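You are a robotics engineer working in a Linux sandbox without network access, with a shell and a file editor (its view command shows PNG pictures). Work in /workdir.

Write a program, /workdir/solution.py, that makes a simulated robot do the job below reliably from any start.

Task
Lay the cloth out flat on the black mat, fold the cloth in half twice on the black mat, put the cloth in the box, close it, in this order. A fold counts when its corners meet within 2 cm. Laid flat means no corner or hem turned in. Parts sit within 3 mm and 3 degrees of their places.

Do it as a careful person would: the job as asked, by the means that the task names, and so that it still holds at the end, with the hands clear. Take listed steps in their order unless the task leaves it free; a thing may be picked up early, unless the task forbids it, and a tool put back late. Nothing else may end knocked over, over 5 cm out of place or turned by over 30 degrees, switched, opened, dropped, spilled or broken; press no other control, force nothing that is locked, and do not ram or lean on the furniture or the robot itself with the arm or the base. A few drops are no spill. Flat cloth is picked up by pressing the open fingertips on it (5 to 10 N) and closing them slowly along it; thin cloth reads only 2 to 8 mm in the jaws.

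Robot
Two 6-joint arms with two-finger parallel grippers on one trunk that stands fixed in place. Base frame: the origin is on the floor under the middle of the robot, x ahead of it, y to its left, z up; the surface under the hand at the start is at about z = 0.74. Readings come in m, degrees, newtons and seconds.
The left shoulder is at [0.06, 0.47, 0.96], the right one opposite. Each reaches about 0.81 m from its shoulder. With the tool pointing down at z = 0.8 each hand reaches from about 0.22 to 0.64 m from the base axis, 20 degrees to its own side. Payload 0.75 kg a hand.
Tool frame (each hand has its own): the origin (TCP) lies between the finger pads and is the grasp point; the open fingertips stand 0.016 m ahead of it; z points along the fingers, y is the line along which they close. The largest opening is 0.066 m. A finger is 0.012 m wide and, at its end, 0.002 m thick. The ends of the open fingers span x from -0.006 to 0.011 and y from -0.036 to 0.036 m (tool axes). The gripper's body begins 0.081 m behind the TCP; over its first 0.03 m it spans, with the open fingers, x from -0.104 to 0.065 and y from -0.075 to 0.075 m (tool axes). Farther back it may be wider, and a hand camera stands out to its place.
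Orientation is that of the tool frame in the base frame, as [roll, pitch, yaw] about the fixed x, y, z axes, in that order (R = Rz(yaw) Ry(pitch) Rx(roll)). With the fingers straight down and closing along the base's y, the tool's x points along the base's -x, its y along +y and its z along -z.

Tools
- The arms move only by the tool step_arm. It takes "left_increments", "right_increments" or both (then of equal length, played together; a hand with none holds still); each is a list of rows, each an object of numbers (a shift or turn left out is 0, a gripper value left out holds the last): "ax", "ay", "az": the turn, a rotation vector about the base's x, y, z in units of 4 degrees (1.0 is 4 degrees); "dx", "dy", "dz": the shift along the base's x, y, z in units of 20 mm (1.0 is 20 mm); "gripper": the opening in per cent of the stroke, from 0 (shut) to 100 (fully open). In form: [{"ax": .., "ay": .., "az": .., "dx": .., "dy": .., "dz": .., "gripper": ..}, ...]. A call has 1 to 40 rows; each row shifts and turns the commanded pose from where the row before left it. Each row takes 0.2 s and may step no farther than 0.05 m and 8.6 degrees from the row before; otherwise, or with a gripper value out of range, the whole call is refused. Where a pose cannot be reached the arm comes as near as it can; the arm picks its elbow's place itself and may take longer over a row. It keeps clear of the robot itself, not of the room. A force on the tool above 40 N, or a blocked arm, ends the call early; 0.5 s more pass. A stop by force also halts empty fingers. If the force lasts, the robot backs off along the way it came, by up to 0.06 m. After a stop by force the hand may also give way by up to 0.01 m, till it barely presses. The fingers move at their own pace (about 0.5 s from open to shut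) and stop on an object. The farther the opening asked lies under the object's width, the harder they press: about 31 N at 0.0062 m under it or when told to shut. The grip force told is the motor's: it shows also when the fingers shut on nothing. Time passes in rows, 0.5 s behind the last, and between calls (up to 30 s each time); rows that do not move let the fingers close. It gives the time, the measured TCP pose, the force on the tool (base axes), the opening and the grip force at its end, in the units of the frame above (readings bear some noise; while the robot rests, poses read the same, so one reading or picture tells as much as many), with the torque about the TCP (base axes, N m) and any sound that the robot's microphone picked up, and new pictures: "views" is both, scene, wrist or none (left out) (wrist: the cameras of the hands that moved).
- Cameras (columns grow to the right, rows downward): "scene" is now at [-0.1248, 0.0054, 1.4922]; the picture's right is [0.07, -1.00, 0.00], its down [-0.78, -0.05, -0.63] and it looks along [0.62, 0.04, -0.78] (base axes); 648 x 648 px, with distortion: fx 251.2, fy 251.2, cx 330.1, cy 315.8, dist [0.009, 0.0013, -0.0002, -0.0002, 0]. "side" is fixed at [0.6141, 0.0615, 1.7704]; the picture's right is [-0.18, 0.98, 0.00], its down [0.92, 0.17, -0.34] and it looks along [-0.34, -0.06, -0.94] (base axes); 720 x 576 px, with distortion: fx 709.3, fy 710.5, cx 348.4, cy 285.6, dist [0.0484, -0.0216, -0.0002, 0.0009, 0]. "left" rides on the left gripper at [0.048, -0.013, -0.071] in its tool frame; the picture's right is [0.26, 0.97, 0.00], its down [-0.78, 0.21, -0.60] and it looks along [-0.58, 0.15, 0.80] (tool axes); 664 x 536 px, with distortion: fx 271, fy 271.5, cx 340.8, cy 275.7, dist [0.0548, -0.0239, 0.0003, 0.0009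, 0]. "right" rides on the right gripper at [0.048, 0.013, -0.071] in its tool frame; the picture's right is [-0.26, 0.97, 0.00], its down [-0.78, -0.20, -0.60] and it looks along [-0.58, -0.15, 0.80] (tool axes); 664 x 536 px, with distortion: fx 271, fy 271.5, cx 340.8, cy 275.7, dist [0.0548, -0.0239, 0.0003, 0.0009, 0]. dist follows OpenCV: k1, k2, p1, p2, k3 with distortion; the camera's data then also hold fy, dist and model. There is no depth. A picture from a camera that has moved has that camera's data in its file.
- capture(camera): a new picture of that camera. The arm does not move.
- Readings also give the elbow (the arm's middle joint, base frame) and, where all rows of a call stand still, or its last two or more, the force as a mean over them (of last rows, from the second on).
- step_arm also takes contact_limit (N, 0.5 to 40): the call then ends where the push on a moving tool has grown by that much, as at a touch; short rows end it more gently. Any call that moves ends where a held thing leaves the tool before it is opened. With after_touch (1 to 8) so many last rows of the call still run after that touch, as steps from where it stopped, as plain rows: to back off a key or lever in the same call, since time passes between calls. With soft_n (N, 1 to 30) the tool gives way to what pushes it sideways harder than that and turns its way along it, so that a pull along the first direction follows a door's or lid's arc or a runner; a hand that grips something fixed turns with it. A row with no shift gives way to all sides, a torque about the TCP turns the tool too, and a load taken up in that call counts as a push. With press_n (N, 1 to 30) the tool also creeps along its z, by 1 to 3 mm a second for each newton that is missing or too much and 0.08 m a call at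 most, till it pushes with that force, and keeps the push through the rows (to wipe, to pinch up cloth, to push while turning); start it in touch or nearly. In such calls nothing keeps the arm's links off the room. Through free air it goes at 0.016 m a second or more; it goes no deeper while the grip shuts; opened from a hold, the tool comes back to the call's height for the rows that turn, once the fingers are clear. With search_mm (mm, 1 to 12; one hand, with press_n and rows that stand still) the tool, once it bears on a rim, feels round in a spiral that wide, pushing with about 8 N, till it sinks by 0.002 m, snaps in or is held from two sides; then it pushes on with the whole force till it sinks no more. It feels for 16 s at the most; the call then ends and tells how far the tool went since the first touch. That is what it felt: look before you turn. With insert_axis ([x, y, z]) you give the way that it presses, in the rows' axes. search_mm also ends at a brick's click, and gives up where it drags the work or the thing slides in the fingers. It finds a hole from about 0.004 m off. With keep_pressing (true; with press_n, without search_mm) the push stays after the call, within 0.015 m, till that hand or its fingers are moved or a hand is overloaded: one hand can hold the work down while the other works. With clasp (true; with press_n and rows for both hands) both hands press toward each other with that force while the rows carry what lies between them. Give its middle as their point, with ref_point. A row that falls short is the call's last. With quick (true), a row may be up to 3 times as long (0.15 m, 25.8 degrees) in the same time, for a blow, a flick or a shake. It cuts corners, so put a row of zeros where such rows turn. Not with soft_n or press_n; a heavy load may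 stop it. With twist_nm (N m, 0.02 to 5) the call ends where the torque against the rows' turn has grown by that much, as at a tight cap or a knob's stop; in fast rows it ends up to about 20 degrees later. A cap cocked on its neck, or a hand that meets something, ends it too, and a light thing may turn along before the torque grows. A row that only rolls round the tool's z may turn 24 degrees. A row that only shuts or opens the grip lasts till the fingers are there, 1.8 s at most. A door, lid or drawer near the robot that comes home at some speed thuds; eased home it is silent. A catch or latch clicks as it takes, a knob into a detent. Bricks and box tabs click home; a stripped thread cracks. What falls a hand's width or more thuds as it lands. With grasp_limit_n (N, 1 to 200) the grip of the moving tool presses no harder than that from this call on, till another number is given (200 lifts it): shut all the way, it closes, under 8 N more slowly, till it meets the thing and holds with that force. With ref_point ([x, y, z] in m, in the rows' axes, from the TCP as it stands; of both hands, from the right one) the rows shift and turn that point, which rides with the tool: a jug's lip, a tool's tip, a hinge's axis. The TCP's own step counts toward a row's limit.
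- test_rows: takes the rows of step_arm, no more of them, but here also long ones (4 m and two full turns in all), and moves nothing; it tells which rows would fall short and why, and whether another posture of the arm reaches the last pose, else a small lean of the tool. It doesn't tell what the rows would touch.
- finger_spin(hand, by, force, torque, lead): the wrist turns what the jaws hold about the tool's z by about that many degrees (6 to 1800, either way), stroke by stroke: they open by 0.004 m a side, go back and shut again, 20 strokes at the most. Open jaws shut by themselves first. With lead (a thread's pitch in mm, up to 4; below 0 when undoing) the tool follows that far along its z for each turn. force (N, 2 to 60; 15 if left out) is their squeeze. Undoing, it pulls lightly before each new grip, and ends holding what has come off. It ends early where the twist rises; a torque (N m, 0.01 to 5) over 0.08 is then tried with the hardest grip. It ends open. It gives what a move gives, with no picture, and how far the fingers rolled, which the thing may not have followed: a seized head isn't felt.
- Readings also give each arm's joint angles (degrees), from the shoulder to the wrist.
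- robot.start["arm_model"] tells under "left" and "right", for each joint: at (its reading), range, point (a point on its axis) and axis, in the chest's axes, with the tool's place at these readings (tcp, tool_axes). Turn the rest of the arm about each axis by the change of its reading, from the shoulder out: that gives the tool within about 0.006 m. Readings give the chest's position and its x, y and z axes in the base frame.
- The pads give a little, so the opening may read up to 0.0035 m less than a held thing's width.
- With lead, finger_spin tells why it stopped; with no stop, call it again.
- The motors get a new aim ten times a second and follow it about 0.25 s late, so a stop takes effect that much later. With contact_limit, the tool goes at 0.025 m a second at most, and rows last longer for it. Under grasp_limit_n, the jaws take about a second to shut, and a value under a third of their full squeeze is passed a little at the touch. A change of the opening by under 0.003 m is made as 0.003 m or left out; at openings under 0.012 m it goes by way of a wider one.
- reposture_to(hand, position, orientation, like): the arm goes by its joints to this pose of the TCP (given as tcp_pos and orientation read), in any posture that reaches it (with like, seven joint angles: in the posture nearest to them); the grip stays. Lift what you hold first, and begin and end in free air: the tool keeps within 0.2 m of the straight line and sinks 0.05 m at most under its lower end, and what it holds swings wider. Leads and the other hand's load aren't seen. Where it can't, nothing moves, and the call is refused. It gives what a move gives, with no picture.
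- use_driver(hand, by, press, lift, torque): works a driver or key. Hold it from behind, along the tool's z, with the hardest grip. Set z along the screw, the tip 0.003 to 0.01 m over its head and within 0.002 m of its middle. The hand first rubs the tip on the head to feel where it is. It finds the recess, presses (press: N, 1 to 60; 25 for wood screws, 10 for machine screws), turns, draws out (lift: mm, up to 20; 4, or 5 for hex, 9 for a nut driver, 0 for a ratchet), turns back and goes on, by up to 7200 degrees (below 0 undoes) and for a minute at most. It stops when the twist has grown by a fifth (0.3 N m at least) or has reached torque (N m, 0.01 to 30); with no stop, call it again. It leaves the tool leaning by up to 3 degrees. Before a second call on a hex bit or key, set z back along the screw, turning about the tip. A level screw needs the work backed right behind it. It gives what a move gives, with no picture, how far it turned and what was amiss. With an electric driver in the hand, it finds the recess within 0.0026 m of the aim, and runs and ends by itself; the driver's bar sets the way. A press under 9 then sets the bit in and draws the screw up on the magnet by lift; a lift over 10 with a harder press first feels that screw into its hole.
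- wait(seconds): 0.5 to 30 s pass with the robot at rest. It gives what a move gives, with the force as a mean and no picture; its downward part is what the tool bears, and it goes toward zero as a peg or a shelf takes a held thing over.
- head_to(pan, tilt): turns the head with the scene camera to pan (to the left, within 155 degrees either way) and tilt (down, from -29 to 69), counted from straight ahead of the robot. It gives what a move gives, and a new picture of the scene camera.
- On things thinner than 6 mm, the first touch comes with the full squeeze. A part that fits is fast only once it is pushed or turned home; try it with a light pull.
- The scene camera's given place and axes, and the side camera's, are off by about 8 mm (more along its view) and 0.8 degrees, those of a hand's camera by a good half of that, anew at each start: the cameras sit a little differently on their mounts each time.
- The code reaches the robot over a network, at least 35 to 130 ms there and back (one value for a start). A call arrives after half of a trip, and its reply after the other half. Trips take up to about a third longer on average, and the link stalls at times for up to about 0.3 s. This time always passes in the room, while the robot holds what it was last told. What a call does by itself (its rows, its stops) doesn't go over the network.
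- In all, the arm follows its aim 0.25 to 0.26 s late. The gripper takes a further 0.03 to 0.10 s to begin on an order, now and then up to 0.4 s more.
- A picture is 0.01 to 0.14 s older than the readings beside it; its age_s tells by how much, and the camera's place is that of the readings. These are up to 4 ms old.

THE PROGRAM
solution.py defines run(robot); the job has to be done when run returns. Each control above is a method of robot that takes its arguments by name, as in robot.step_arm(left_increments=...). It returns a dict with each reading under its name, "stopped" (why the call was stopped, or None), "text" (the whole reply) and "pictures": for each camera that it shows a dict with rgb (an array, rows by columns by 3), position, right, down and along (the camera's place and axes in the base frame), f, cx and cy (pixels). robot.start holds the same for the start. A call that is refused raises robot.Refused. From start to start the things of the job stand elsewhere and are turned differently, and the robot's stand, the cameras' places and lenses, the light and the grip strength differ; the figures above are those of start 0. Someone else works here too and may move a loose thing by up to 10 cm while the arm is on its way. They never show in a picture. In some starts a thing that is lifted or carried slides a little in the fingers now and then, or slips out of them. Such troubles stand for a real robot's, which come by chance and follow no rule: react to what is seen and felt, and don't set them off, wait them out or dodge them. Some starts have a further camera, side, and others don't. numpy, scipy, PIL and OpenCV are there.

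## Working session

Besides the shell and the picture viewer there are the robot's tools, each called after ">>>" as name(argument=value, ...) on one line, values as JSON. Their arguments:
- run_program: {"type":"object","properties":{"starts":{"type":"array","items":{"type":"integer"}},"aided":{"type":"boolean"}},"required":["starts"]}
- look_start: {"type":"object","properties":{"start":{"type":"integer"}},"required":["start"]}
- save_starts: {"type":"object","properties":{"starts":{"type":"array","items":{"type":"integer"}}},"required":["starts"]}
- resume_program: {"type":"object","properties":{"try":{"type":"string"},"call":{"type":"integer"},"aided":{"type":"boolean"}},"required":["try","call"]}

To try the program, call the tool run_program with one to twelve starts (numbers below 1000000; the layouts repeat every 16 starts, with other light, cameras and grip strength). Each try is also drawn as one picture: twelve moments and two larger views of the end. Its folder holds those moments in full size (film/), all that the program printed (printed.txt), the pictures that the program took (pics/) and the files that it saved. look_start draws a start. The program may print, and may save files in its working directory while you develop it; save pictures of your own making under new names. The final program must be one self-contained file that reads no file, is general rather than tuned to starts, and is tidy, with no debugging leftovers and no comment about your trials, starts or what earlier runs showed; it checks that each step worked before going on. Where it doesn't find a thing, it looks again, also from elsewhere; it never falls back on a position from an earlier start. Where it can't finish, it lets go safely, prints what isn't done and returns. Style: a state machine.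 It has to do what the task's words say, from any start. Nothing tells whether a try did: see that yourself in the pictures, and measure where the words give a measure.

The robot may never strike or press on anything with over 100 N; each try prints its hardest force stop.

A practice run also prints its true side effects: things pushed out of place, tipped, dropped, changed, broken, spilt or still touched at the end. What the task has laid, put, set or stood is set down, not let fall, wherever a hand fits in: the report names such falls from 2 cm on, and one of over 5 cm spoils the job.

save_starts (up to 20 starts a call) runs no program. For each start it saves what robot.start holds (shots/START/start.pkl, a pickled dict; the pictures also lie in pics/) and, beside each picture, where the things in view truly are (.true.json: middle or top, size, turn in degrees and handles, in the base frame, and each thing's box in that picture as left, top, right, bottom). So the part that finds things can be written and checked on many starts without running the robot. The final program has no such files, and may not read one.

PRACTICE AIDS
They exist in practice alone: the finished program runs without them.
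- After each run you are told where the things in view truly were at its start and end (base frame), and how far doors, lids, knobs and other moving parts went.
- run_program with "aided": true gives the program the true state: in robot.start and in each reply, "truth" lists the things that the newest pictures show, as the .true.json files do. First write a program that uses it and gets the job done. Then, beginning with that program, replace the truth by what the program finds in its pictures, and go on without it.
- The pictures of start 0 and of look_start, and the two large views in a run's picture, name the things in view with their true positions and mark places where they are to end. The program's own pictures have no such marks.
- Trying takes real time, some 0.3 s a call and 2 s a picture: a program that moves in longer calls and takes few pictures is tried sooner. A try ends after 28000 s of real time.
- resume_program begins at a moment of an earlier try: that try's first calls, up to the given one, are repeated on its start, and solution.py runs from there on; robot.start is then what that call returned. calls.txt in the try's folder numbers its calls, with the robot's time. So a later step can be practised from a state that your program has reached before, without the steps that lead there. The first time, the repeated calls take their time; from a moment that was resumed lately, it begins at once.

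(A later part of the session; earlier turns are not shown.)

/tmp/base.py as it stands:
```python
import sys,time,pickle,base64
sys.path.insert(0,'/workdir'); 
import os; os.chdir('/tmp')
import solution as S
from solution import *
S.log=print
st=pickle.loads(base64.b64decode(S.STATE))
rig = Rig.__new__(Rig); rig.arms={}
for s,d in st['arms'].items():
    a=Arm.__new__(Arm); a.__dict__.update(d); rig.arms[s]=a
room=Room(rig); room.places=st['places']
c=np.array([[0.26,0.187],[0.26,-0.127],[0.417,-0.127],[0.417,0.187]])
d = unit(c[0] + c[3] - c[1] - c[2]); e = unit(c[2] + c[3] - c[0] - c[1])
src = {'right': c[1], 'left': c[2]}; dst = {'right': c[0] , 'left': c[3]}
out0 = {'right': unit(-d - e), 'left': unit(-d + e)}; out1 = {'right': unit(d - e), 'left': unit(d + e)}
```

```bash
cd /workdir; ls; ls dev src; wc -l src/*.py; cat dev/e42.py
```

```text
__pycache__
dev
log.txt
old
pics
runs
shots
solution.py
src
start0
view
dev:
_state.py
base.py
cal1.py
cal2.py
cal3.py
common.py
cyc.py
devhdr.py
e1.py
e10.py
e11.py
e12.py
e13.py
e14.py
e15.py
e16.py
e17.py
e18.py
e19.py
e2.py
e20.py
e21.py
e22.py
e23.py
e24.py
e25.py
e26.py
e27.py
e28.py
e29.py
e3.py
e30.py
e31.py
e32.py
e33.py
e34.py
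e35.py
e36.py
e37.py
e38.py
e39.py
e4.py
e40.py
e41.py
e42.py
e5.py
e6.py
e7.py
e8.py
e9.py
fitcoll.py
fitcoll2.py
fold.py
fr.py
fr2.py
hdr.py
iron.py
kin.py
lab.py
lg
lib0.py
mk.sh
mkm.sh
mkr.sh
mont.py
obs.py
off.py
res
s.py
sh.py
sh2.py
sh3.py
sh4.py
sh5.py
t.py
t_cal.py
t_col.py
t_geo.py
t_handle.py
t_model.py
t_reach.py
u.py
v.py
w.py
x.py
y.py
z.py

src:
a_head.py
b_arm.py
c_rigid.py
d_room.py
e_sight.py
f_hands.py
g_box.py
g_spread.py
h_fold.py
   93 src/a_head.py
  345 src/b_arm.py
  207 src/c_rigid.py
  154 src/d_room.py
  248 src/e_sight.py
  178 src/f_hands.py
  117 src/g_box.py
  133 src/g_spread.py
  114 src/h_fold.py
 1589 total
def wide(side, text):
    v = rig.look(side); shot(v.rgb[100:400, 190:490, ::-1][::-1, ::-1].repeat(2, 0).repeat(2, 1), text)

def twice(outline, square, BACK=0.020, LEAN=16, W=0.052, STRETCH=0.004):
    hands = H
    along = unit(square.corners[0] + square.corners[3] - square.corners[1] - square.corners[2]); line = -across(along)
    depths = (outline.rim[np.abs((outline.rim - square.middle) @ along) < 0.03] - square.middle) @ line
    hem, fold = (square.middle + line * np.median(part) for part in (depths[depths < 0], depths[depths > 0]))
    def at(inset): return with_tip(at_height(hem + line * inset, TABLE + 0.004), hand_axes(heading(along), LEAN))
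    def rep(text): log(text, ((hands.tip('left')[:2] - hem) @ np.c_[line, along] * 1000).round(1), round(1000 * (hands.tip('left')[2] - TABLE), 1), rig.arms['left'].opening); wide('left', text)
    rig.park(['right'])
    hands.approach([Grip('left', at(0.016), None, W, 0)])
    hands.touch_down({'left': at(0.016)}, 5.0); rep('down')
    hands.shove({'left': line * BACK}, 5.0); hands.touch_down({'left': at(0)}, 5.0, settle=False); rep('shoved'); L.truth('shoved')
    rig.go({'left': raised(hands.pose('left'), 0.014)})
    hands.touch_down({'left': at(0.010)}); rep('on lower')
    rights = [g for g in room.grips('right', fold - line * 0.006, heading(along), W) if rig.spaces([at(0.032), raised(at(0.032), 0.015)], [raised(g.pose, z) for z in (0, 0.015)]).min() > 0.0]
    right = rights[0]; log('right', right.closing, lean_of(right.pose), rig.spaces([at(0.032), raised(at(0.032), 0.015)], [raised(right.pose, z) for z in (0, 0.015)]))
    rig.swing({"right": raised(moved(right.pose, -along * 0.10), 0.06)}, W, rest=0); rig.follow({"right": [raised(moved(right.pose, -along * 0.07), 0.025), raised(right.pose, 0.02)]}, rest=0)
    hands.touch_down({'right': right.pose})
    hands.shut(SIDES); rep('ridge'); L.truth('ridge'); log('openings', [rig.arms[k].opening for k in SIDES])
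    rig.go({'left': raised(hands.pose('left'), 0.004)}); rig.go({'left': raised(at(0.010), 0.010)}, opening=0.026, rest=2); rep('open')
    hands.touch_down({'left': at(0.030)}, 5.0); rep('on upper')
    hands.shove({'left': -line * (BACK - 0.004)}, 5.0); hands.touch_down({'left': at(0)}, 5.0, settle=False); rep('back'); L.truth('back')
    hands.shut(['left'], (0.5, 0.0)); rep('shut')
    hands.keep_going({k: [raised(hands.pose(k), 0.025)] for k in SIDES}, step=0.01)
    log('PINCH', [rig.arms[k].opening for k in SIDES]); wide('left', 'held'); L.truth('held')
    if not all(map(hands.holds, SIDES)): hands.let_go(SIDES); return False
    F.STRETCH = STRETCH
    F.lay(np.array([(hem[0] + fold[0]) / 2, 0.10]), direction(-90.0), F.COURSE2, 180.0)
    return True

def run(robot):
    setup(robot, True)
    o, sq = look('fold1')
    if guard(twice, o, sq): o, sq = look('fold2'); spread4('fold2'); save_state(rig, room, 'f2')
```

```bash
cd /workdir; cat src/f_hands.py
```

```text
# ---------------------------------------------------------------- handling cloth

class Hands:
    """Pinches, carries, stretches and lays cloth."""
    PRESS = 9.0               # newtons on the mat during a pinch
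    HELD = 0.0009             # least opening with cloth in the jaws

    def __init__(self, rig, room):
        self.rig, self.room, self.arms = rig, room, rig.arms

    def pose(self, side):
        return self.arms[side].p.copy(), self.arms[side].R.copy()

    def tip(self, side):
        return tip_of(self.pose(side))

    def holds(self, side):
        return self.HELD < self.arms[side].opening < 0.02

    def span(self):
        return norm(self.tip("left") - self.tip("right"))

    def touch_down(self, poses, force=PRESS, settle=True):
        """Sets the fingertips on what lies under them and presses."""
        if settle:
            self.rig.settle({side: raised(pose, 0.014) for side, pose in poses.items()}, within=0.0015, tries=2)
            self.rig.go({side: raised(pose, 0.002) for side, pose in poses.items()}, step=0.005, contact=True)
        for _ in range(5):
            heights = {side: self.arms[side].p[2] for side in poses}
            for side, (p, R) in poses.items():
                self.arms[side].goal = self.arms[side].q.copy()
            self.rig.play({side: [(self.arms[side].goal, None, force)] * 2 for side in poses}, contact=True)
            if max(heights[side] - self.arms[side].p[2] for side in poses) < 0.0012:
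                break

    def rub(self, paths, force=PRESS):
        """Follows paths of (pose, opening) pressed on the mat; what the hands lag is added to their aim."""
        extra = {side: UP * (self.arms[side].p[2] - path[0][0][0][2]) for side, path in paths.items()}
        length = len(next(iter(paths.values())))
        for first in range(1, length + 4, 4):
            parts = {side: path[first:first + 4] or path[-1:] * 2 for side, path in paths.items()}
            rows = {side: [(self.arms[side].joints_for(p + extra[side], R), opening, force) for (p, R), opening in part]
                    for side, part in parts.items()}
            for _ in range(4):
                if self.rig.play(rows, contact=True):
                    break
                rows = {side: part[-1:] * 2 for side, part in rows.items()}
            for side, part in parts.items():
                lag = extra[side][:2] + (part[-1][0][0] - self.arms[side].p)[:2]
                extra[side][:2] = lag * min(1.0, 0.02 / max(norm(lag), 1e-9))

    def approach(self, grips):
        """Brings the open fingers over their places; hands close together come in from outside."""
        poses = {grip.side: grip.pose for grip in grips}
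        outward = {side: np.zeros(2) for side in poses}
        if len(grips) == 2 and norm(grips[0].pose[0] - grips[1].pose[0]) < 0.27:
            outward = {side: unit(pose[0] - self.arms[side].shoulder)[:2] * -0.05 for side, pose in poses.items()}
        high = self.room.bend({side: raised(moved(pose, outward[side]), 0.12) for side, pose in poses.items()}, poses)
        self.rig.swing(high, {grip.side: grip.opening for grip in grips}, rest=0)
        self.rig.go({side: raised(pose, 0.05) for side, pose in poses.items()})

    def gather(self, grips, lift):
        """From over their places, shuts the fingers on the cloth and lifts it."""
        self.touch_down({grip.side: grip.closed_to(grip.opening) for grip in grips})
        for grip in grips:
            if grip.inward is not None:
                self.rub({grip.side: [(grip.closed_to(opening), opening) for opening in np.linspace(grip.opening, 0.0, 9)]})
        still = {grip.side: [(self.arms[grip.side].goal, grip.opening * share, self.PRESS) for share in (0.8, 0.55, 0.3, 0.0)]
                 for grip in grips if grip.inward is None}
        if still:
            self.rig.play(still, contact=True)
        self.keep_going({grip.side: [raised(grip.closed_to(0.0), lift)] for grip in grips}, step=0.01)
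        log('  PINCH', {g.side: (self.arms[g.side].opening, round(lean_of(g.pose))) for g in grips})  #dev

    def pinch(self, grips, lift=0.014, tries=1):
        """Takes the cloth with these grips; a hand that misses tries again. True if every hand holds."""
        for attempt in range(tries):
            if attempt:
                self.rig.swing({grip.side: raised(grip.pose, 0.02) for grip in grips}, {grip.side: grip.opening for grip in grips}, rest=3)
            self.gather(grips, lift)
            grips = [grip for grip in grips if not self.holds(grip.side)]
            if not grips:
                return True
        return False

    def drag(self, poses, shifts, force, openings=(None, None)):
        """Draws the pressed fingertips along."""
        count = max(4, math.ceil(max(map(norm, shifts.values())) / 0.006))
        self.rub({side: [(moved(poses[side], shift * t), openings[0] and openings[0] + (openings[1] - openings[0]) * t)
                         for t in np.linspace(0, 1, count + 1)] for side, shift in shifts.items()}, force)

    def shove(self, shifts, force):
        """Draws the pressed fingertips along until they have truly gone this far."""
        starts = {side: self.pose(side) for side in shifts}
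        aims = {side: np.zeros(2) for side in shifts}
        for _ in range(20):
            lacks = {side: shift - (self.arms[side].p - starts[side][0])[:2] for side, shift in shifts.items()}
            lacks = {side: lack for side, lack in lacks.items() if lack @ unit(shifts[side]) > 0.0012}
            if not lacks:
                break
            for side, lack in lacks.items():
                aims[side] = aims[side] + lack * min(1.0, 0.007 / norm(lack))
            self.rig.play({side: [(self.arms[side].joints_for(*moved(starts[side], aims[side])), None, force)] for side in lacks}, contact=True)

    def rock(self, side, towards, degrees, force):
        """Leans the pressed fingers about their tips, to point more to the given side."""
        arm, tip, R = self.arms[side], self.tip(side), self.arms[side].R.copy()
        poses = [with_tip(tip, leaned(R, towards, degrees * t)) for t in (0.2, 0.4, 0.6, 0.8, 1.0)]
        self.rig.play({side: [(arm.joints_for(*pose), None, force) for pose in poses]}, contact=True)
        self.touch_down({side: poses[-1]}, force, settle=False)

    def shut(self, sides, shares=(0.8, 0.55, 0.3, 0.0)):
        """Shuts the pressed fingers slowly."""
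        self.rig.play({side: [(self.arms[side].goal, self.arms[side].opening * share, self.PRESS) for share in shares]
                       for side in sides}, contact=True)

    def skim(self, routes, step=0.006):
        """Follows routes close over the mat in short goes, so that no error of height builds up."""
        for k in range(1, len(next(iter(routes.values())))):
            count = math.ceil(max(norm(route[k][0] - route[k - 1][0]) for route in routes.values()) / (3 * step))
            for t in np.arange(1, count + 1) / count:
                self.rig.go({side: (route[k - 1][0] + (route[k][0] - route[k - 1][0]) * t, route[k][1]) for side, route in routes.items()},
                            step=step, rest=0)

    def keep_going(self, routes, **options):
        """Follows the routes, and takes them up again where a stop was only cloth shifting."""
        for _ in range(5):
            if self.rig.follow(routes, **options) or not self.rig.slipped():
                break
            offs = np.sum([[norm(p - self.arms[side].p) + 0.003 * norm(turn_vector(R @ self.arms[side].R.T)) for p, R in route]
                           for side, route in routes.items()], axis=0)
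            routes = {side: route[min(int(offs.argmin()) + 1, len(route) - 1):] for side, route in routes.items()}

    def plan(self, ways, step=0.022, without=(), start=None):
        """Poses along ways = {side: [(fingertips, heading of the closing line)]}, as upright as may be."""
        last = start or {side: self.arms[side].pose_at(self.arms[side].goal) for side in ways}
        before, routes = dict(last), {side: [] for side in ways}
        for leg in zip(*ways.values()):
            after = {side: with_tip(np.asarray(tip, float), hand_axes(closing)) for side, (tip, closing) in zip(ways, leg)}
            moves = {side: (tip_of(after[side]) - tip_of(before[side]), turn_vector(after[side][1] @ before[side][1].T)) for side in ways}
            count = math.ceil(max(max(norm(d) / step, norm(w) / 6.0, 1.0) for d, w in moves.values()))
            for t in np.arange(1, count + 1) / count:
                last = self.room.bend({side: with_tip(tip_of(before[side]) + d * t, turn(w * t) @ before[side][1])
                                       for side, (d, w) in moves.items()}, last, without)
                for side in ways:
                    routes[side].append(last[side])
            before = after
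        return routes

    def carry(self, ways, step=0.022, without=(), **options):
        self.keep_going(self.plan(ways, step, without), step=0.04, twist=7.5, **options)

    def closing(self, side):
        return heading(self.arms[side].R[:, 1])

    def stretch(self, limit):
        """Moves the hands apart until the cloth holds them back; returns their distance."""
        poses = {side: self.arms[side].pose_at(self.arms[side].goal) for side in SIDES}
        along = unit(poses["left"][0] - poses["right"][0])
        lags, pulled = [], 0.0
        while self.span() < limit and pulled < 0.3 and all(map(self.holds, SIDES)):
            pulled += 0.016
            self.rig.go({side: (p + along * SIGN[side] * pulled / 2, R) for side, (p, R) in poses.items()}, contact=True)
            lags.append(pulled - self.span())
            if self.rig.stopped or lags[-1] - min(lags) > 0.008:
                break
        return self.span()

    def let_go(self, sides, opening=0.04):
        self.rig.play({side: [(self.arms[side].goal, opening * t, 0.0) for t in (0.3, 0.6, 1, 1)] for side in sides})
        self.lift_off(sides)

    def lift_off(self, sides):
        poses = {side: self.pose(side) for side in sides}
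        high = self.room.bend({side: raised(pose, 0.10) for side, pose in poses.items()}, poses)
        self.keep_going({side: [raised(pose, 0.03), high[side]] for side, pose in poses.items()}, step=0.02, rest=0)
```

```bash
cd /workdir; cat src/h_fold.py; cat dev/base.py; cat dev/e37.py
```

```text
# ---------------------------------------------------------------- folding

class Folder:
    """Folds by lifting the fold line and laying the two halves down together, their corners trailing."""
    HANG = 0.92               # height of the fingertips while the halves hang free
    FIRST, SECOND, BITE, BEHIND, BOTH = 0.052, 0.052, 0.022, 0.014, False
    STRETCH = 0.004
    COURSE1 = ((0.02, 0.878), (0.14, 0.785), (0.19, 0.762), (0.205, 0.753))
    COURSE2 = ((0.01, 0.892), (0.065, 0.878), (0.155, 0.80), (0.185, 0.765), (0.20, 0.753))

    def __init__(self, rig, room, hands):
        self.rig, self.room, self.hands = rig, room, hands

    def lay(self, start, way, descent, line):
        """Carries the held fold line to `start`, turns it to the heading `line` and lays it down along `way`."""
        hands = self.hands
        tips = {side: hands.tip(side)[:2] for side in SIDES}
        middle = (tips["left"] + tips["right"]) / 2
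        tips = {side: tip + unit(tip - middle) * self.STRETCH / 2 for side, tip in tips.items()}
        twist = wrap(line - heading(tips["left"] - tips["right"]))
        course = [(middle, 0.80, 0.0), (middle, self.HANG, 0.0), (start, self.HANG, twist)]
        course += [(start + way * gone, z, twist) for gone, z in descent]
        ways = {side: [(at_height(point, z) + rot_z(angle) @ at_height(tips[side] - middle, 0.0), hands.closing(side) + angle)
                       for point, z, angle in course] for side in SIDES}
        hands.carry({side: points[:3] for side, points in ways.items()}, step=0.015, rest=2)
        JOB.truth('hang %s' % [hands.tip(k).round(3).tolist() for k in SIDES]); JOB.side_shot('hang')  #dev
        hands.carry({side: points[3:] for side, points in ways.items()}, step=0.015, rest=2)
        JOB.truth('laid %s' % [(hands.tip(k).round(3).tolist(), self.rig.arms[k].opening) for k in SIDES])  #dev
        hands.let_go(SIDES, 0.04)

    def once(self, square):
        """Folds the flat cloth across the middle of its left and right hems; False if it was not picked up."""
        corners = square.corners
        middles = {"left": (corners[0] + corners[3]) / 2, "right": (corners[1] + corners[2]) / 2}
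        line = unit(middles["left"] - middles["right"])
        grips = self.room.together(*[self.room.grips(side, middles[side] - SIGN[side] * line * 0.010, heading(across(line)), self.FIRST)
                                     for side in SIDES], 0.04)
        if not grips:
            raise Trouble("the hems are out of reach")
        self.hands.approach(grips)
        if not self.hands.pinch(grips, tries=3):
            self.hands.let_go(SIDES)
            return False
        self.lay(np.array([0.228, -0.02]), direction(0.0), self.COURSE1, 90.0)
        return True

    def twice(self, outline, square):
        """Folds the strip across the middle of its hems, which are near, and of its folded edge.

        A pinch takes only the upper layer, so the hems are taken over their edge, just behind the fold line.
        """
        room, hands = self.room, self.hands
        along = unit(square.corners[0] + square.corners[3] - square.corners[1] - square.corners[2])
        line = -across(along)
        depths = (outline.rim[np.abs((outline.rim - square.middle) @ along) < 0.025] - square.middle) @ line
        hem, fold = (square.middle + line * np.median(part) for part in (depths[depths < 0], depths[depths > 0]))
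        opening = self.BITE + 0.008
        lefts = room.grips("left", hem + line * (self.BITE - opening / 2) + along * self.BEHIND, heading(line), opening)
        if self.BOTH:
            rights = room.grips("right", fold - line * (self.BITE - opening / 2) + along * self.BEHIND, heading(line), opening)
        else:
            rights = room.grips("right", fold - line * 0.006, heading(along), self.SECOND)
        grips = room.together(lefts, rights, 0.013)
        if not grips:
            raise Trouble("the folded cloth is out of reach")
        grips[0].inward = line
        if self.BOTH:
            grips[1].inward = -line
        log('GRIPS2', [(round(g.closing), round(lean_of(g.pose))) for g in grips])  #dev
        hands.approach(grips)
        if not hands.pinch(grips, tries=3):
            hands.let_go(SIDES)
            return False
        JOB.tips('held', SIDES)  #dev
        self.lay(np.array([(hem[0] + fold[0]) / 2, 0.10]), direction(-90.0), self.COURSE2, 180.0)
        return True

    def corner_grip(self, square, inset):
        """The left hand's grip, wide open, across the corner where the four corners of the cloth lie."""
        out = square.outward[0]
        grips = self.room.grips("left", square.corners[0] - out * inset, heading(across(out)), STROKE, leeway=15)
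        if not grips:
            raise Trouble("the folded cloth is out of reach")
        self.rig.park(["right"])
        self.hands.approach(grips[:1])
        return grips[0]

    def herd(self, square):
        """Pushes the four corners together from both sides."""
        grip = self.corner_grip(square, 0.024)
        self.hands.touch_down({"left": grip.pose}, 5.0)
        self.hands.drag({"left": grip.pose}, {"left": np.zeros(2)}, 5.0, (STROKE, 0.022))
        self.hands.let_go(["left"], 0.045)

    def stow(self, square):
        """Lifts the folded cloth by its four corners and lays it along a diagonal of the box; False if it was not picked up."""
        hands, out, box = self.hands, square.outward[0], self.room.places["box"]
        if not hands.pinch([self.corner_grip(square, 0.024)]):
            hands.let_go(["left"])
            return False
        length = CLOTH / math.sqrt(2) - 0.02
        way = max((direction(box[2] + 45.0 + 90.0 * k) for k in range(4)), key=lambda way: way @ out)
        floor, high = TABLE + 0.004, TABLE + BOX_HEIGHT + length + 0.03
        here, first = hands.tip("left")[:2], hands.closing("left")
        last = first + wrap(heading(way) - heading(out))
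        hands.carry({"left": [(at_height(here - out * back, z), first) for back, z in ((0.02, 0.83), (0.09, 0.93), (0.10, high))]
                     + [(at_height(box[:2] - way * 0.07, z), last) for z in (high, floor + length + 0.01)]}, step=0.015, rest=3)
        JOB.truth('over %s' % self.rig.arms['left'].opening)  #dev
        hands.carry({"left": [(at_height(box[:2] + way * gone, floor + z), last) for gone, z in
                              ((-0.05, length - 0.025), (0.02, 0.11), (0.07, 0.045), (0.085, 0.008))]}, step=0.012, without=("box",))
        hands.let_go(["left"], 0.02)
        return True
def setup(robot, resume=False):
    global JOB, rig, room, L, E, H, S, M, F, EXTRA
    if resume: rig, room, EXTRA = load_state(robot)
    else: rig = Rig(robot); room = Room(rig)
    JOB = L = Lab(rig, room)
    E = Eyes(rig, room); H = Hands(rig, room); S = Spreader(rig, room, E, H); M = Mover(rig, room, E); F = Folder(rig, room, H)

def clear():
    for _ in range(5):
        if square(room.places['lid'], BOX_HALF)[:, 1].max() < -0.30: break
        M.move_lid('right', [np.array([0.36, -0.47, 90.0 * k]) for k in range(4)]); rig.park(); E.watch(rig.look('scene'))
    for _ in range(4):
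        if square(room.places['box'], BOX_HALF)[:, 1].min() > 0.225: break
        M.slide_box(np.array([0.41, 0.39])); rig.park(); E.watch(rig.look('scene'))
    log('CLEARED', room.places, L.get('box lid'), L.get('cloth box'))

import traceback
def guard(f, *a):
    try: return f(*a)
    except Trouble as e:
        log('TROUBLE', f.__name__, e); H.let_go(SIDES)

def look(text):
    L.text = text; o = E.cloth(); sq = Square(o); return o, sq

def spread4(text):
    oc = L.oc; k = np.argsort(oc[:, 2]); m = oc[:, :2].mean(0)
    log('RESULT', text, 'max %.0f' % (1000 * max(norm(a - b) for a in oc for b in oc)), ' '.join('c%d(%.0f,%.0f,%.0f)' % (i, *(1000 * (oc[i, :2] - m)), 1000 * (oc[i, 2] - TABLE)) for i in range(4)), 'top', L.t and L.t['top_z'], 'open', L.t and L.t['lies_open'])
import traceback
def guard(f, *a):
    try: return f(*a)
    except Trouble as e:
        log('TROUBLE', f.__name__, e); H.let_go(SIDES)

def look(text):
    L.text = text; o = E.cloth(); sq = Square(o); return o, sq

def cloth_part(rnd):
    for it in range(7):
        o, sq = look('%.0f/%.0f' % (S.INSET * 1000, S.OPENING * 1000))
        if sq.share > 0.88 and sq.sides.min() > 0.29: break
        if it == 6: return
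        guard(S.step, o)
    save_state(rig, room, 'sq', S.held); corner_report(o, sq, 'laid')
    S.TUCK = rnd.choice([0.001, 0.005, 0.009]); log('TUCK', S.TUCK)
    def true_state(k):
        i = int(np.linalg.norm(L.oc[:, :2] - sq.corners[k], axis=1).argmin()); return norm(sq.corners[k] - L.oc[i, :2]), L.oc[i, 2] - TABLE
    for rnd_ in range(2):
        did = False
        for pair in ((0, 1), (2, 3)):
            ks = [k for k in pair if true_state(k)[0] > 0.008 and true_state(k)[1] < 0.0025]
            if ks: guard(S.untuck, sq, ks); did = True
        if did: o, sq = look('untucked'); corner_report(o, sq, 'untucked')
        did = False
        for pair in ((0, 1), (2, 3)):
            ks = [k for k in pair if true_state(k)[0] > 0.008 and true_state(k)[1] >= 0.0025]
            if ks: guard(S.comb, sq, ks); did = True
        if did: o, sq = look('combed'); corner_report(o, sq, 'combed')
    save_state(rig, room, 'flat')
    if not guard(F.once, sq): return
    o, sq = look('fold1'); save_state(rig, room, 'f1')
    F.SECOND = rnd.choice([0.036, 0.052]); log('SECOND', F.SECOND)
    if sq.share > 0.62 or not guard(F.twice, o, sq): return
    o, sq = look('fold2'); save_state(rig, room, 'f2')
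    guard(F.herd, sq); o, sq = look('herded')
    E.find('box', 'left'); guard(F.stow, sq); L.truth('stowed')
    v = E.views_from({'left': E.viewpoint('left', at_height(room.places['box'], TABLE), 0.33)}); L.dump(v); shot(topview(v[0], room.places['box'], 0.16, 480, 0.75), 'box')

def run(robot):
    setup(robot); E.survey(); rnd = np.random.default_rng(int(abs(robot.start['left_tcp_pos'][0]) * 1e4)); home = room.places['box'].copy()
    S.INSET, S.OPENING = [(0.018, 0.05), (0.010, 0.044), (0.004, 0.040)][rnd.integers(3)]; log('STYLE', S.INSET, S.OPENING)
    clear()
    try: cloth_part(rnd)
    except Exception: log(traceback.format_exc()); H.let_go(SIDES)
    rig.park(); save_state(rig, room, 'stowed')
    try:
        if norm(home[:2] - room.places['box'][:2]) > 0.02: M.slide_box(home[:2])
        M.move_lid('right', [np.array([0.305, -0.06, y]) for y in (90.0, -90.0)])
        M.close_box()
    except Exception: log(traceback.format_exc()); H.let_go(SIDES)
    rig.park(); log('END', L.get('box lid'), L.get('cloth box')); L.truth('end')
```

```bash
cd /workdir; cat src/a_head.py src/b_arm.py
```

```text
"""Spread a crumpled cloth, fold it twice, put it in its box and close the box."""
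import math

import cv2
import numpy as np
from scipy import ndimage
from scipy.optimize import least_squares
from scipy.spatial import ConvexHull
from scipy.spatial.transform import Rotation

SIDES = ("left", "right")
SIGN = {"left": 1.0, "right": -1.0}
OTHER = {"left": "right", "right": "left"}
NEAREST_HAND = {"box": "left", "lid": "right"}
UP = np.array([0.0, 0.0, 1.0])

TABLE = 0.740                 # height of the mat
TIP = 0.016                   # fingertips ahead of the TCP
STROKE = 0.066                # largest opening of the jaws
BOX_HALF, BOX_HEIGHT = 0.108, 0.060
LID_PLATE = (0.010, 0.014)    # lower and upper face of the lid's plate over its foot
LID_HEIGHT = 0.039            # top of its handle
CLOTH = 0.315                 # side of the cloth


class Trouble(Exception):
    """A step cannot be carried out."""


# ---------------------------------------------------------------- geometry

def rot_x(deg):
    c, s = math.cos(math.radians(deg)), math.sin(math.radians(deg))
    return np.array([[1, 0, 0], [0, c, -s], [0, s, c]])


def rot_y(deg):
    c, s = math.cos(math.radians(deg)), math.sin(math.radians(deg))
    return np.array([[c, 0, s], [0, 1, 0], [-s, 0, c]])


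def rot_z(deg):
    c, s = math.cos(math.radians(deg)), math.sin(math.radians(deg))
    return np.array([[c, -s, 0], [s, c, 0], [0, 0, 1]])


def turn(vector):
    """Matrix of a rotation vector in degrees."""
    return cv2.Rodrigues(np.radians(np.asarray(vector, float)))[0]


def turn_vector(matrix):
    return Rotation.from_matrix(matrix).as_rotvec(degrees=True)


def norm(v):
    return float(np.linalg.norm(v))


def unit(v):
    return np.asarray(v, float) / max(norm(v), 1e-9)


def heading(v):
    return math.degrees(math.atan2(v[1], v[0]))


def direction(deg):
    return np.array([math.cos(math.radians(deg)), math.sin(math.radians(deg))])


def across(v):
    return np.array([-v[1], v[0]])


def wrap(deg, period=360.0):
    return (deg + period / 2) % period - period / 2


def at_height(xy, z):
    return np.array([xy[0], xy[1], z], float)


def hand_axes(closing, lean=0.0):
    """Fingers down, closing along the heading `closing`, leaned about that line."""
    return rot_z(closing - 90.0) @ rot_y(180.0 - lean)


def square(place, half):
    """The four corners of a square at place = (x, y, yaw)."""
    u = direction(place[2]) * half
    return np.array([place[:2] + a * u + b * across(u) for a, b in ((1, 1), (-1, 1), (-1, -1), (1, -1))])


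# ---------------------------------------------------------------- arms

class Arm:
    """Kinematics of one arm, with its calibration and the state of its soft joints.

    Joints (degrees): waist, shoulder, elbow, forearm roll, wrist pitch, wrist roll.
    """
    LOW = np.array([-110.0, -60.0, 20.0, -80.0, 10.0, -165.0])
    HIGH = np.array([110.0, 77.5, 150.0, 80.0, 118.0, 165.0])
    BAND = np.array([0.12, 0.92, 0.42, 0.10, 0.15, 0.12])       # half the dead band of friction
    GIVE = np.array([0.8, 0.25, 0.23, 3.0, 0.9, 3.0])           # degrees per N m
    BALLS = np.array([(0.0, y, -0.085, 0.033) for y in (-0.05, -0.025, 0.0, 0.025, 0.05)]
                     + [(x, 0.0, -0.118, 0.033) for x in (-0.08, -0.05)] + [(0.045, 0.0, -0.076, 0.024)]
                     + [(0.0, 0.0, z, 0.036) for z in (-0.13, -0.165, -0.2)]
                     + [(0.0, y, z, r) for y in (-0.024, 0.024) for z, r in ((-0.045, 0.030), (-0.005, 0.021))])

    def __init__(self, side, start):
        model = start["arm_model"][side]
        points = np.array(model["point"])
        self.side = side
        self.shoulder = points[1] + np.array(start["chest position"])
        self.upper = norm(points[3] - points[1])
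        self.fore = norm(points[5] - points[3])
        self.hand = norm(model["tcp"] - points[5])
        self.offsets = np.zeros(6)          # true minus read joint angles
        self.shift = np.zeros(3)            # true minus given place of the arm's foot
        self.slack = np.zeros(6)            # where each joint stands in its dead band, -1 to 1
        self.read(start)
        self.rebase()
        picture = start["pictures"][side]
        p, R = self.forward(self.q)
        self.lens = picture
        self.given_mount = (R.T @ (np.array(picture["position"]) - p), R.T @ camera_axes(picture))
        self.mount = self.given_mount

    def correct(self, errors):
        """Takes joint offsets (degrees), the camera's shift and turn (mm, degrees) and the foot's shift (mm)."""
        position, axes = self.given_mount
        self.offsets = errors[:6]
        self.mount = (position + axes @ errors[6:9] / 1000, axes @ turn(errors[9:12]))
        self.shift = errors[12:15] / 1000

    def frames(self, q):
        a = rot_z(q[0]) @ rot_y(q[1])
        b = a @ rot_y(q[2])
        c = b @ rot_z(q[3])
        R = c @ rot_y(q[4]) @ rot_z(q[5])
        elbow = self.shoulder + a[:, 2] * self.upper
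        wrist = elbow + b[:, 2] * self.fore
        axes = np.array([UP, a[:, 1], a[:, 1], b[:, 2], c[:, 1], R[:, 2]])
        points = np.array([self.shoulder, self.shoulder, elbow, wrist, wrist, wrist])
        return wrist + R[:, 2] * self.hand, R, axes, points

    def forward(self, q):
        return self.frames(q)[:2]

    def inverse(self, p, R):
        w = p - R[:, 2] * self.hand - self.shoulder
        cos = (w @ w - self.upper ** 2 - self.fore ** 2) / (2 * self.upper * self.fore)
        elbow = math.acos(min(1.0, max(-1.0, cos)))
        shoulder = math.atan2(math.hypot(w[0], w[1]), w[2]) - math.atan2(
            self.fore * math.sin(elbow), self.upper + self.fore * math.cos(elbow))
        waist, shoulder, elbow = heading(w), math.degrees(shoulder), math.degrees(elbow)
        W = (rot_z(waist) @ rot_y(shoulder + elbow)).T @ R
        wrist = (math.atan2(W[1, 2], W[0, 2]), math.acos(min(1.0, max(-1.0, W[2, 2]))),
                 math.atan2(W[2, 1], -W[2, 0]))
        return np.r_[waist, shoulder, elbow, np.degrees(wrist)]

    def joints_for(self, p, R):
        """The joint readings at which the tool truly has this pose."""
        return self.inverse(p - self.shift, R) - self.offsets

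    def pose_at(self, q):
        """The true pose of the tool at these joint readings."""
        p, R = self.forward(q + self.offsets)
        return p + self.shift, R

    def margin(self, p, R):
        """Degrees left to the nearest joint limit; below zero where the pose is out of reach."""
        q = self.joints_for(p, R)
        return float(min((q - self.LOW).min(), (self.HIGH - q).min()))

    def strain(self, p, R):
        """By how many degrees, or for the reach millimetres, this pose comes too near to each limit."""
        q = self.joints_for(p, R)
        w = p - self.shift - R[:, 2] * self.hand - self.shoulder
        wrist = np.array([w[2], norm(w[:2])])
        elbow = self.upper * direction(min(self.HIGH[1] + self.offsets[1] - 4.0, heading(wrist) - 14.0))
        return [*np.delete(self.LOW + 3.0 - q, 2), *np.delete(q - self.HIGH + 3.0, 1), 1000 * (norm(wrist - elbow) - self.fore)]

    @staticmethod
    def sag(q):
        a, b, c = np.sin(np.radians([q[1], q[1] + q[2], q[1] + q[2] + q[4]]))
        return np.array([0.0, 0.85 * a + 0.95 * b, 0.28 * b, 0.0, 0.2 * c, 0.0])

    def read(self, reply):
        R = Rotation.from_euler("xyz", reply[self.side + "_orientation"], degrees=True).as_matrix()
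        self.q = self.inverse(np.array(reply[self.side + "_tcp_pos"]), R)
        self.p, self.R = self.pose_at(self.q)
        self.opening = reply[self.side + "_opening"]
        self.force = np.array(reply.get(self.side + "_mean force", reply[self.side + "_wrist_force"]))

    def aim_for(self, q, push):
        """The motors' aim that brings the joints to q and presses down there."""
        p, _, axes, points = self.frames(q)
        bend = self.GIVE * np.einsum("ij,ij->i", np.cross(points - p, UP * push), axes)
        return q - self.sag(q) + self.BAND * self.slack + bend

    def rebase(self):
        """The motors' aim follows from where the arm has come to rest."""
        self.goal = self.q.copy()
        self.aim = self.aim_for(self.q, 0.0)

    def rows(self, path):
        """Rows for step_arm along (joints, opening, push) steps, made good for sag and friction."""
        rows = []
        p0, R0 = self.forward(self.aim)
        for q, opening, push in path:
            moving = np.abs(q - self.goal) > 0.04
            self.slack = np.where(moving, np.sign(q - self.goal), self.slack)
            self.goal = np.where(moving, q, self.goal)
            self.aim = self.aim_for(q, push)
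            p1, R1 = self.forward(self.aim)
            shift, twist = (p1 - p0) / 0.02, turn_vector(R1 @ R0.T) / 4.0
            shift *= min(1.0, 2.45 / max(norm(shift), 1e-9))
            twist *= min(1.0, 2.1 / max(norm(twist), 1e-9))
            p0, R0 = p0 + shift * 0.02, turn(twist * 4.0) @ R0
            row = dict(zip(("dx", "dy", "dz", "ax", "ay", "az"), map(float, np.r_[shift, twist].round(6))))
            if opening is not None:
                row["gripper"] = float(np.clip(100.0 * opening / STROKE, 0.0, 100.0))
            rows.append(row)
        self.aim = self.inverse(p0, R0)
        return rows

    def balls(self, pose):
        """Balls (x, y, z, radius) that hold the hand and the forearm."""
        joints = self.frames(self.inverse(*pose))[3]
        forearm = np.c_[np.linspace(joints[2], joints[3], 7), np.full(7, 0.042)]
        return np.vstack([np.c_[pose[0] + self.BALLS[:, :3] @ pose[1].T, self.BALLS[:, 3]], forearm])

    def camera_pose(self, q):
        p, R = self.pose_at(q)
        return p + R @ self.mount[0], R @ self.mount[1]


# ---------------------------------------------------------------- cameras

def camera_axes(picture):
    u, _, v = np.linalg.svd(np.array([picture["right"], picture["down"], picture["along"]], float).T)
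    return u @ v


class View:
    """A picture with the pose of its camera."""

    def __init__(self, name, picture, q=None, opening=None):
        self.name, self.q, self.opening = name, q, opening
        self.rgb = np.asarray(picture["rgb"])
        self.given_pose = np.array(picture["position"], float), camera_axes(picture)
        self.C, self.R = self.given_pose
        self.f = picture["f"]
        self.K = np.array([[self.f, 0, picture["cx"]], [0, picture.get("fy", self.f), picture["cy"]], [0, 0, 1.0]])
        self.dist = np.array(picture.get("dist", np.zeros(5)), float)
        self.free = np.ones(self.rgb.shape[:2], bool)       # pixels that no finger covers

    def project(self, points):
        c = (np.asarray(points, float).reshape(-1, 3) - self.C) @ self.R
        x = c[:, :2] / np.maximum(c[:, 2:], 1e-3)
        r2 = np.minimum((x * x).sum(1, keepdims=True), 2.6)
        k1, k2, p1, p2, k3 = self.dist
        xy = x[:, :1] * x[:, 1:]
        tangential = np.hstack([2 * p1 * xy + p2 * (r2 + 2 * x[:, :1] ** 2), 2 * p2 * xy + p1 * (r2 + 2 * x[:, 1:] ** 2)])
        x = x * (1 + r2 * (k1 + r2 * (k2 + r2 * k3))) + np.where(r2 < 2.6, tangential, 0.0)
        return x * [self.K[0, 0], self.K[1, 1]] + self.K[:2, 2]

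    def normalised(self, pixels):
        return cv2.undistortPoints(np.asarray(pixels, float).reshape(-1, 1, 2), self.K, self.dist).reshape(-1, 2)

    def rays(self, pixels):
        x = self.normalised(pixels)
        return np.c_[x, np.ones(len(x))] @ self.R.T

    def on_plane(self, pixels, z):
        d = self.rays(pixels)
        return self.C + d * (z - self.C[2]) / np.minimum(d[:, 2:], -1e-3)

    def region(self, points):
        """Mask of the convex hull of these points in space."""
        mask = np.zeros(self.rgb.shape[:2], np.uint8)
        hull = cv2.convexHull(np.clip(self.project(points), -4000, 4000).astype(np.int32))
        return cv2.fillConvexPoly(mask, hull, 1) > 0


def finger_points(opening, side):
    """Points in the tool frame whose hull holds one finger (side is 1 or -1)."""
    levels = ((0.017, -0.005, 0.008, 0.004), (-0.032, -0.015, 0.018, 0.037), (-0.06, -0.025, 0.014, 0.038))
    return np.array([[x, side * (opening / 2 + y), z] for z, x0, x1, wide in levels
                     for x in (x0, x1) for y in (-0.003, wide)])


# ---------------------------------------------------------------- the robot

class Rig:
    """Moves the arms in true base coordinates and takes calibrated pictures."""

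    def __init__(self, robot):
        self.robot = robot
        self.arms = {side: Arm(side, robot.start) for side in SIDES}
        self.scene_error = np.zeros(6)
        self.reply = robot.start
        self.stopped = ""

    def take(self, reply):
        self.reply = reply
        for arm in self.arms.values():
            arm.read(reply)

    def spaces(self, lefts, rights):
        """Distance between the two arms for every pair of these poses."""
        a = np.array([self.arms["left"].balls(pose) for pose in lefts])[:, None, :, None]
        b = np.array([self.arms["right"].balls(pose) for pose in rights])[None, :, None, :]
        return (np.linalg.norm(a[..., :3] - b[..., :3], axis=-1) - a[..., 3] - b[..., 3]).min((2, 3))

    def space_along(self, paths):
        """The least distance between the arms on these paths."""
        length = len(next(iter(paths.values())))
        poses = [[arm.pose_at(paths[side][k][0] if side in paths else arm.q) for k in range(length)] for side, arm in self.arms.items()]
        return min(self.spaces([left], [right])[0, 0] for left, right in zip(*poses))

    def play(self, paths, contact=False, **options):
        """Runs equally long paths of (joints, opening, push); False if the robot stopped early."""
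        if self.space_along(paths) < min(0.0, self.space_along({"left": [(self.arms["left"].q,)]}) - 0.002):
            raise Trouble("the arms would meet")
        for first in range(0, len(next(iter(paths.values()))), 40):
            rows = {side + "_increments": self.arms[side].rows(path[first:first + 40]) for side, path in paths.items()}
            self.take(self.robot.step_arm(**rows, **options))
            short = [str(text) for key, text in self.reply.items() if "out of reach" in key]
            self.stopped = self.reply["stopped"] or " ".join(short)
            trace_call(self, rows)  #dev
            if self.stopped:
                log('   STOP t=%.0f' % self.reply['time'], self.stopped[:150])  #dev
                break
        for side in SIDES if self.stopped else () if contact else paths:
            self.arms[side].rebase()
        if short and not contact:
            raise Trouble("an arm fell short of its way")
        return not self.stopped

    def slipped(self):
        """Whether the last move was stopped only because something moved in the jaws."""
        return "left the tool" in self.stopped

    def follow(self, routes, opening=None, step=0.025, twist=6.0, rest=1, **options):
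        """Straight lines through the poses (p, R) of each hand's route, the hands in step."""
        starts = {side: self.arms[side].pose_at(self.arms[side].goal) for side in routes}
        paths = {side: [] for side in routes}
        for leg in range(len(next(iter(routes.values())))):
            moves = {side: (route[leg][0] - starts[side][0], turn_vector(route[leg][1] @ starts[side][1].T))
                     for side, route in routes.items()}
            count = max(1, math.ceil(max(max(norm(d) / step, norm(w) / twist) for d, w in moves.values())))
            for side, (d, w) in moves.items():
                p, R = starts[side]
                paths[side] += [(self.arms[side].joints_for(p + d * t, turn(w * t) @ R), opening, 0.0)
                                for t in np.arange(1, count + 1) / count]
                starts[side] = routes[side][leg]
        return self.play({side: path + path[-1:] * rest for side, path in paths.items()}, **options)

    def go(self, poses, **options):
        return self.follow({side: [pose] for side, pose in poses.items()}, **options)

    def settle(self, poses, within=0.0012, tries=3, **options):
        """Goes to these poses and corrects what is left."""
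        for _ in range(tries):
            if not self.go(poses, **options):
                return False
            if all(norm(self.arms[side].p - p) < within for side, (p, _) in poses.items()):
                break
        return True

    def swing_paths(self, poses, opening, rest):
        goals = {side: self.arms[side].joints_for(*pose) for side, pose in poses.items()}
        count = 1
        for side, q in goals.items():
            arm = self.arms[side]
            way = [arm.forward(arm.goal + (q - arm.goal) * t) for t in np.linspace(0, 1, 9)]
            for (p0, R0), (p1, R1) in zip(way, way[1:]):
                count = max(count, math.ceil(8 * max(norm(p1 - p0) / 0.04, norm(turn_vector(R1 @ R0.T)) / 7.8)))
        steps = np.r_[np.arange(1, count + 1) / count, np.ones(rest)]
        openings = opening if isinstance(opening, dict) else dict.fromkeys(goals, opening)
        return {side: [(self.arms[side].goal + (q - self.arms[side].goal) * t, openings[side], 0.0) for t in steps] for side, q in goals.items()}

    def swing(self, poses, opening=None, rest=1):
        """Moves through free air by the joints; two arms that would come close go one after the other."""
        turns = [poses] + [{side: pose} for side, pose in poses.items() if len(poses) > 1]
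        paths = [self.swing_paths(part, opening, rest) for part in turns]
        spaces = [min(0.02, self.space_along(path)) for path in paths]
        first = int(np.argmax(spaces))
        self.play(paths[first])
        others = {side: pose for side, pose in poses.items() if side not in turns[first]}
        if others:
            self.play(self.swing_paths(others, opening, rest))

    def parked(self, side):
        arm = self.arms[side]
        return arm.shoulder + [0.25, -0.05 * SIGN[side], 0.06], hand_axes(90.0 - 11.0 * SIGN[side])

    def park(self, sides=SIDES, opening=None):
        """Takes these hands out of the way and out of the head's view."""
        away = {side: self.parked(side) for side in sides if norm(self.arms[side].p - self.parked(side)[0]) > 0.03}
        if away:
            self.swing(away, opening)

    def look(self, name):
        picture = self.robot.capture(camera=name)["pictures"][name]
        arm = self.arms.get(name)
        return self.place_view(View(name, picture, arm.q.copy(), arm.opening) if arm else View(name, picture))

    def pose_of(self, view):
        if view.name in self.arms:
            return self.arms[view.name].camera_pose(view.q)
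        return view.given_pose[0] + self.scene_error[:3] / 1000, turn(self.scene_error[3:]) @ view.given_pose[1]

    def place_view(self, view):
        """Gives the view its calibrated pose and masks the fingers in it."""
        view.C, view.R = self.pose_of(view)
        if view.name in self.arms:
            arm = self.arms[view.name]
            p, R = arm.pose_at(view.q)
            covered = np.zeros_like(view.free)
            for finger in (1, -1):
                covered |= view.region(p + finger_points(view.opening, finger) @ R.T)
            view.free = ~ndimage.binary_dilation(np.maximum.accumulate(covered, axis=0), iterations=5)
        return view

    def viewpoint(self, side, target, distance, lean, roll, row=115):
        """Tool pose from which the hand's camera sees the target above the fingers."""
        arm = self.arms[side]
        ray = arm.mount[1] @ unit([0.0, (row - arm.lens["cy"]) / arm.lens["f"], 1.0])
        p = np.asarray(target, float)
        for _ in range(4):
            R = rot_z(heading(p - arm.shoulder)) @ rot_y(180.0 - lean) @ rot_z(roll)
            p = target - R @ (ray * distance + arm.mount[0])
        return p, R
```

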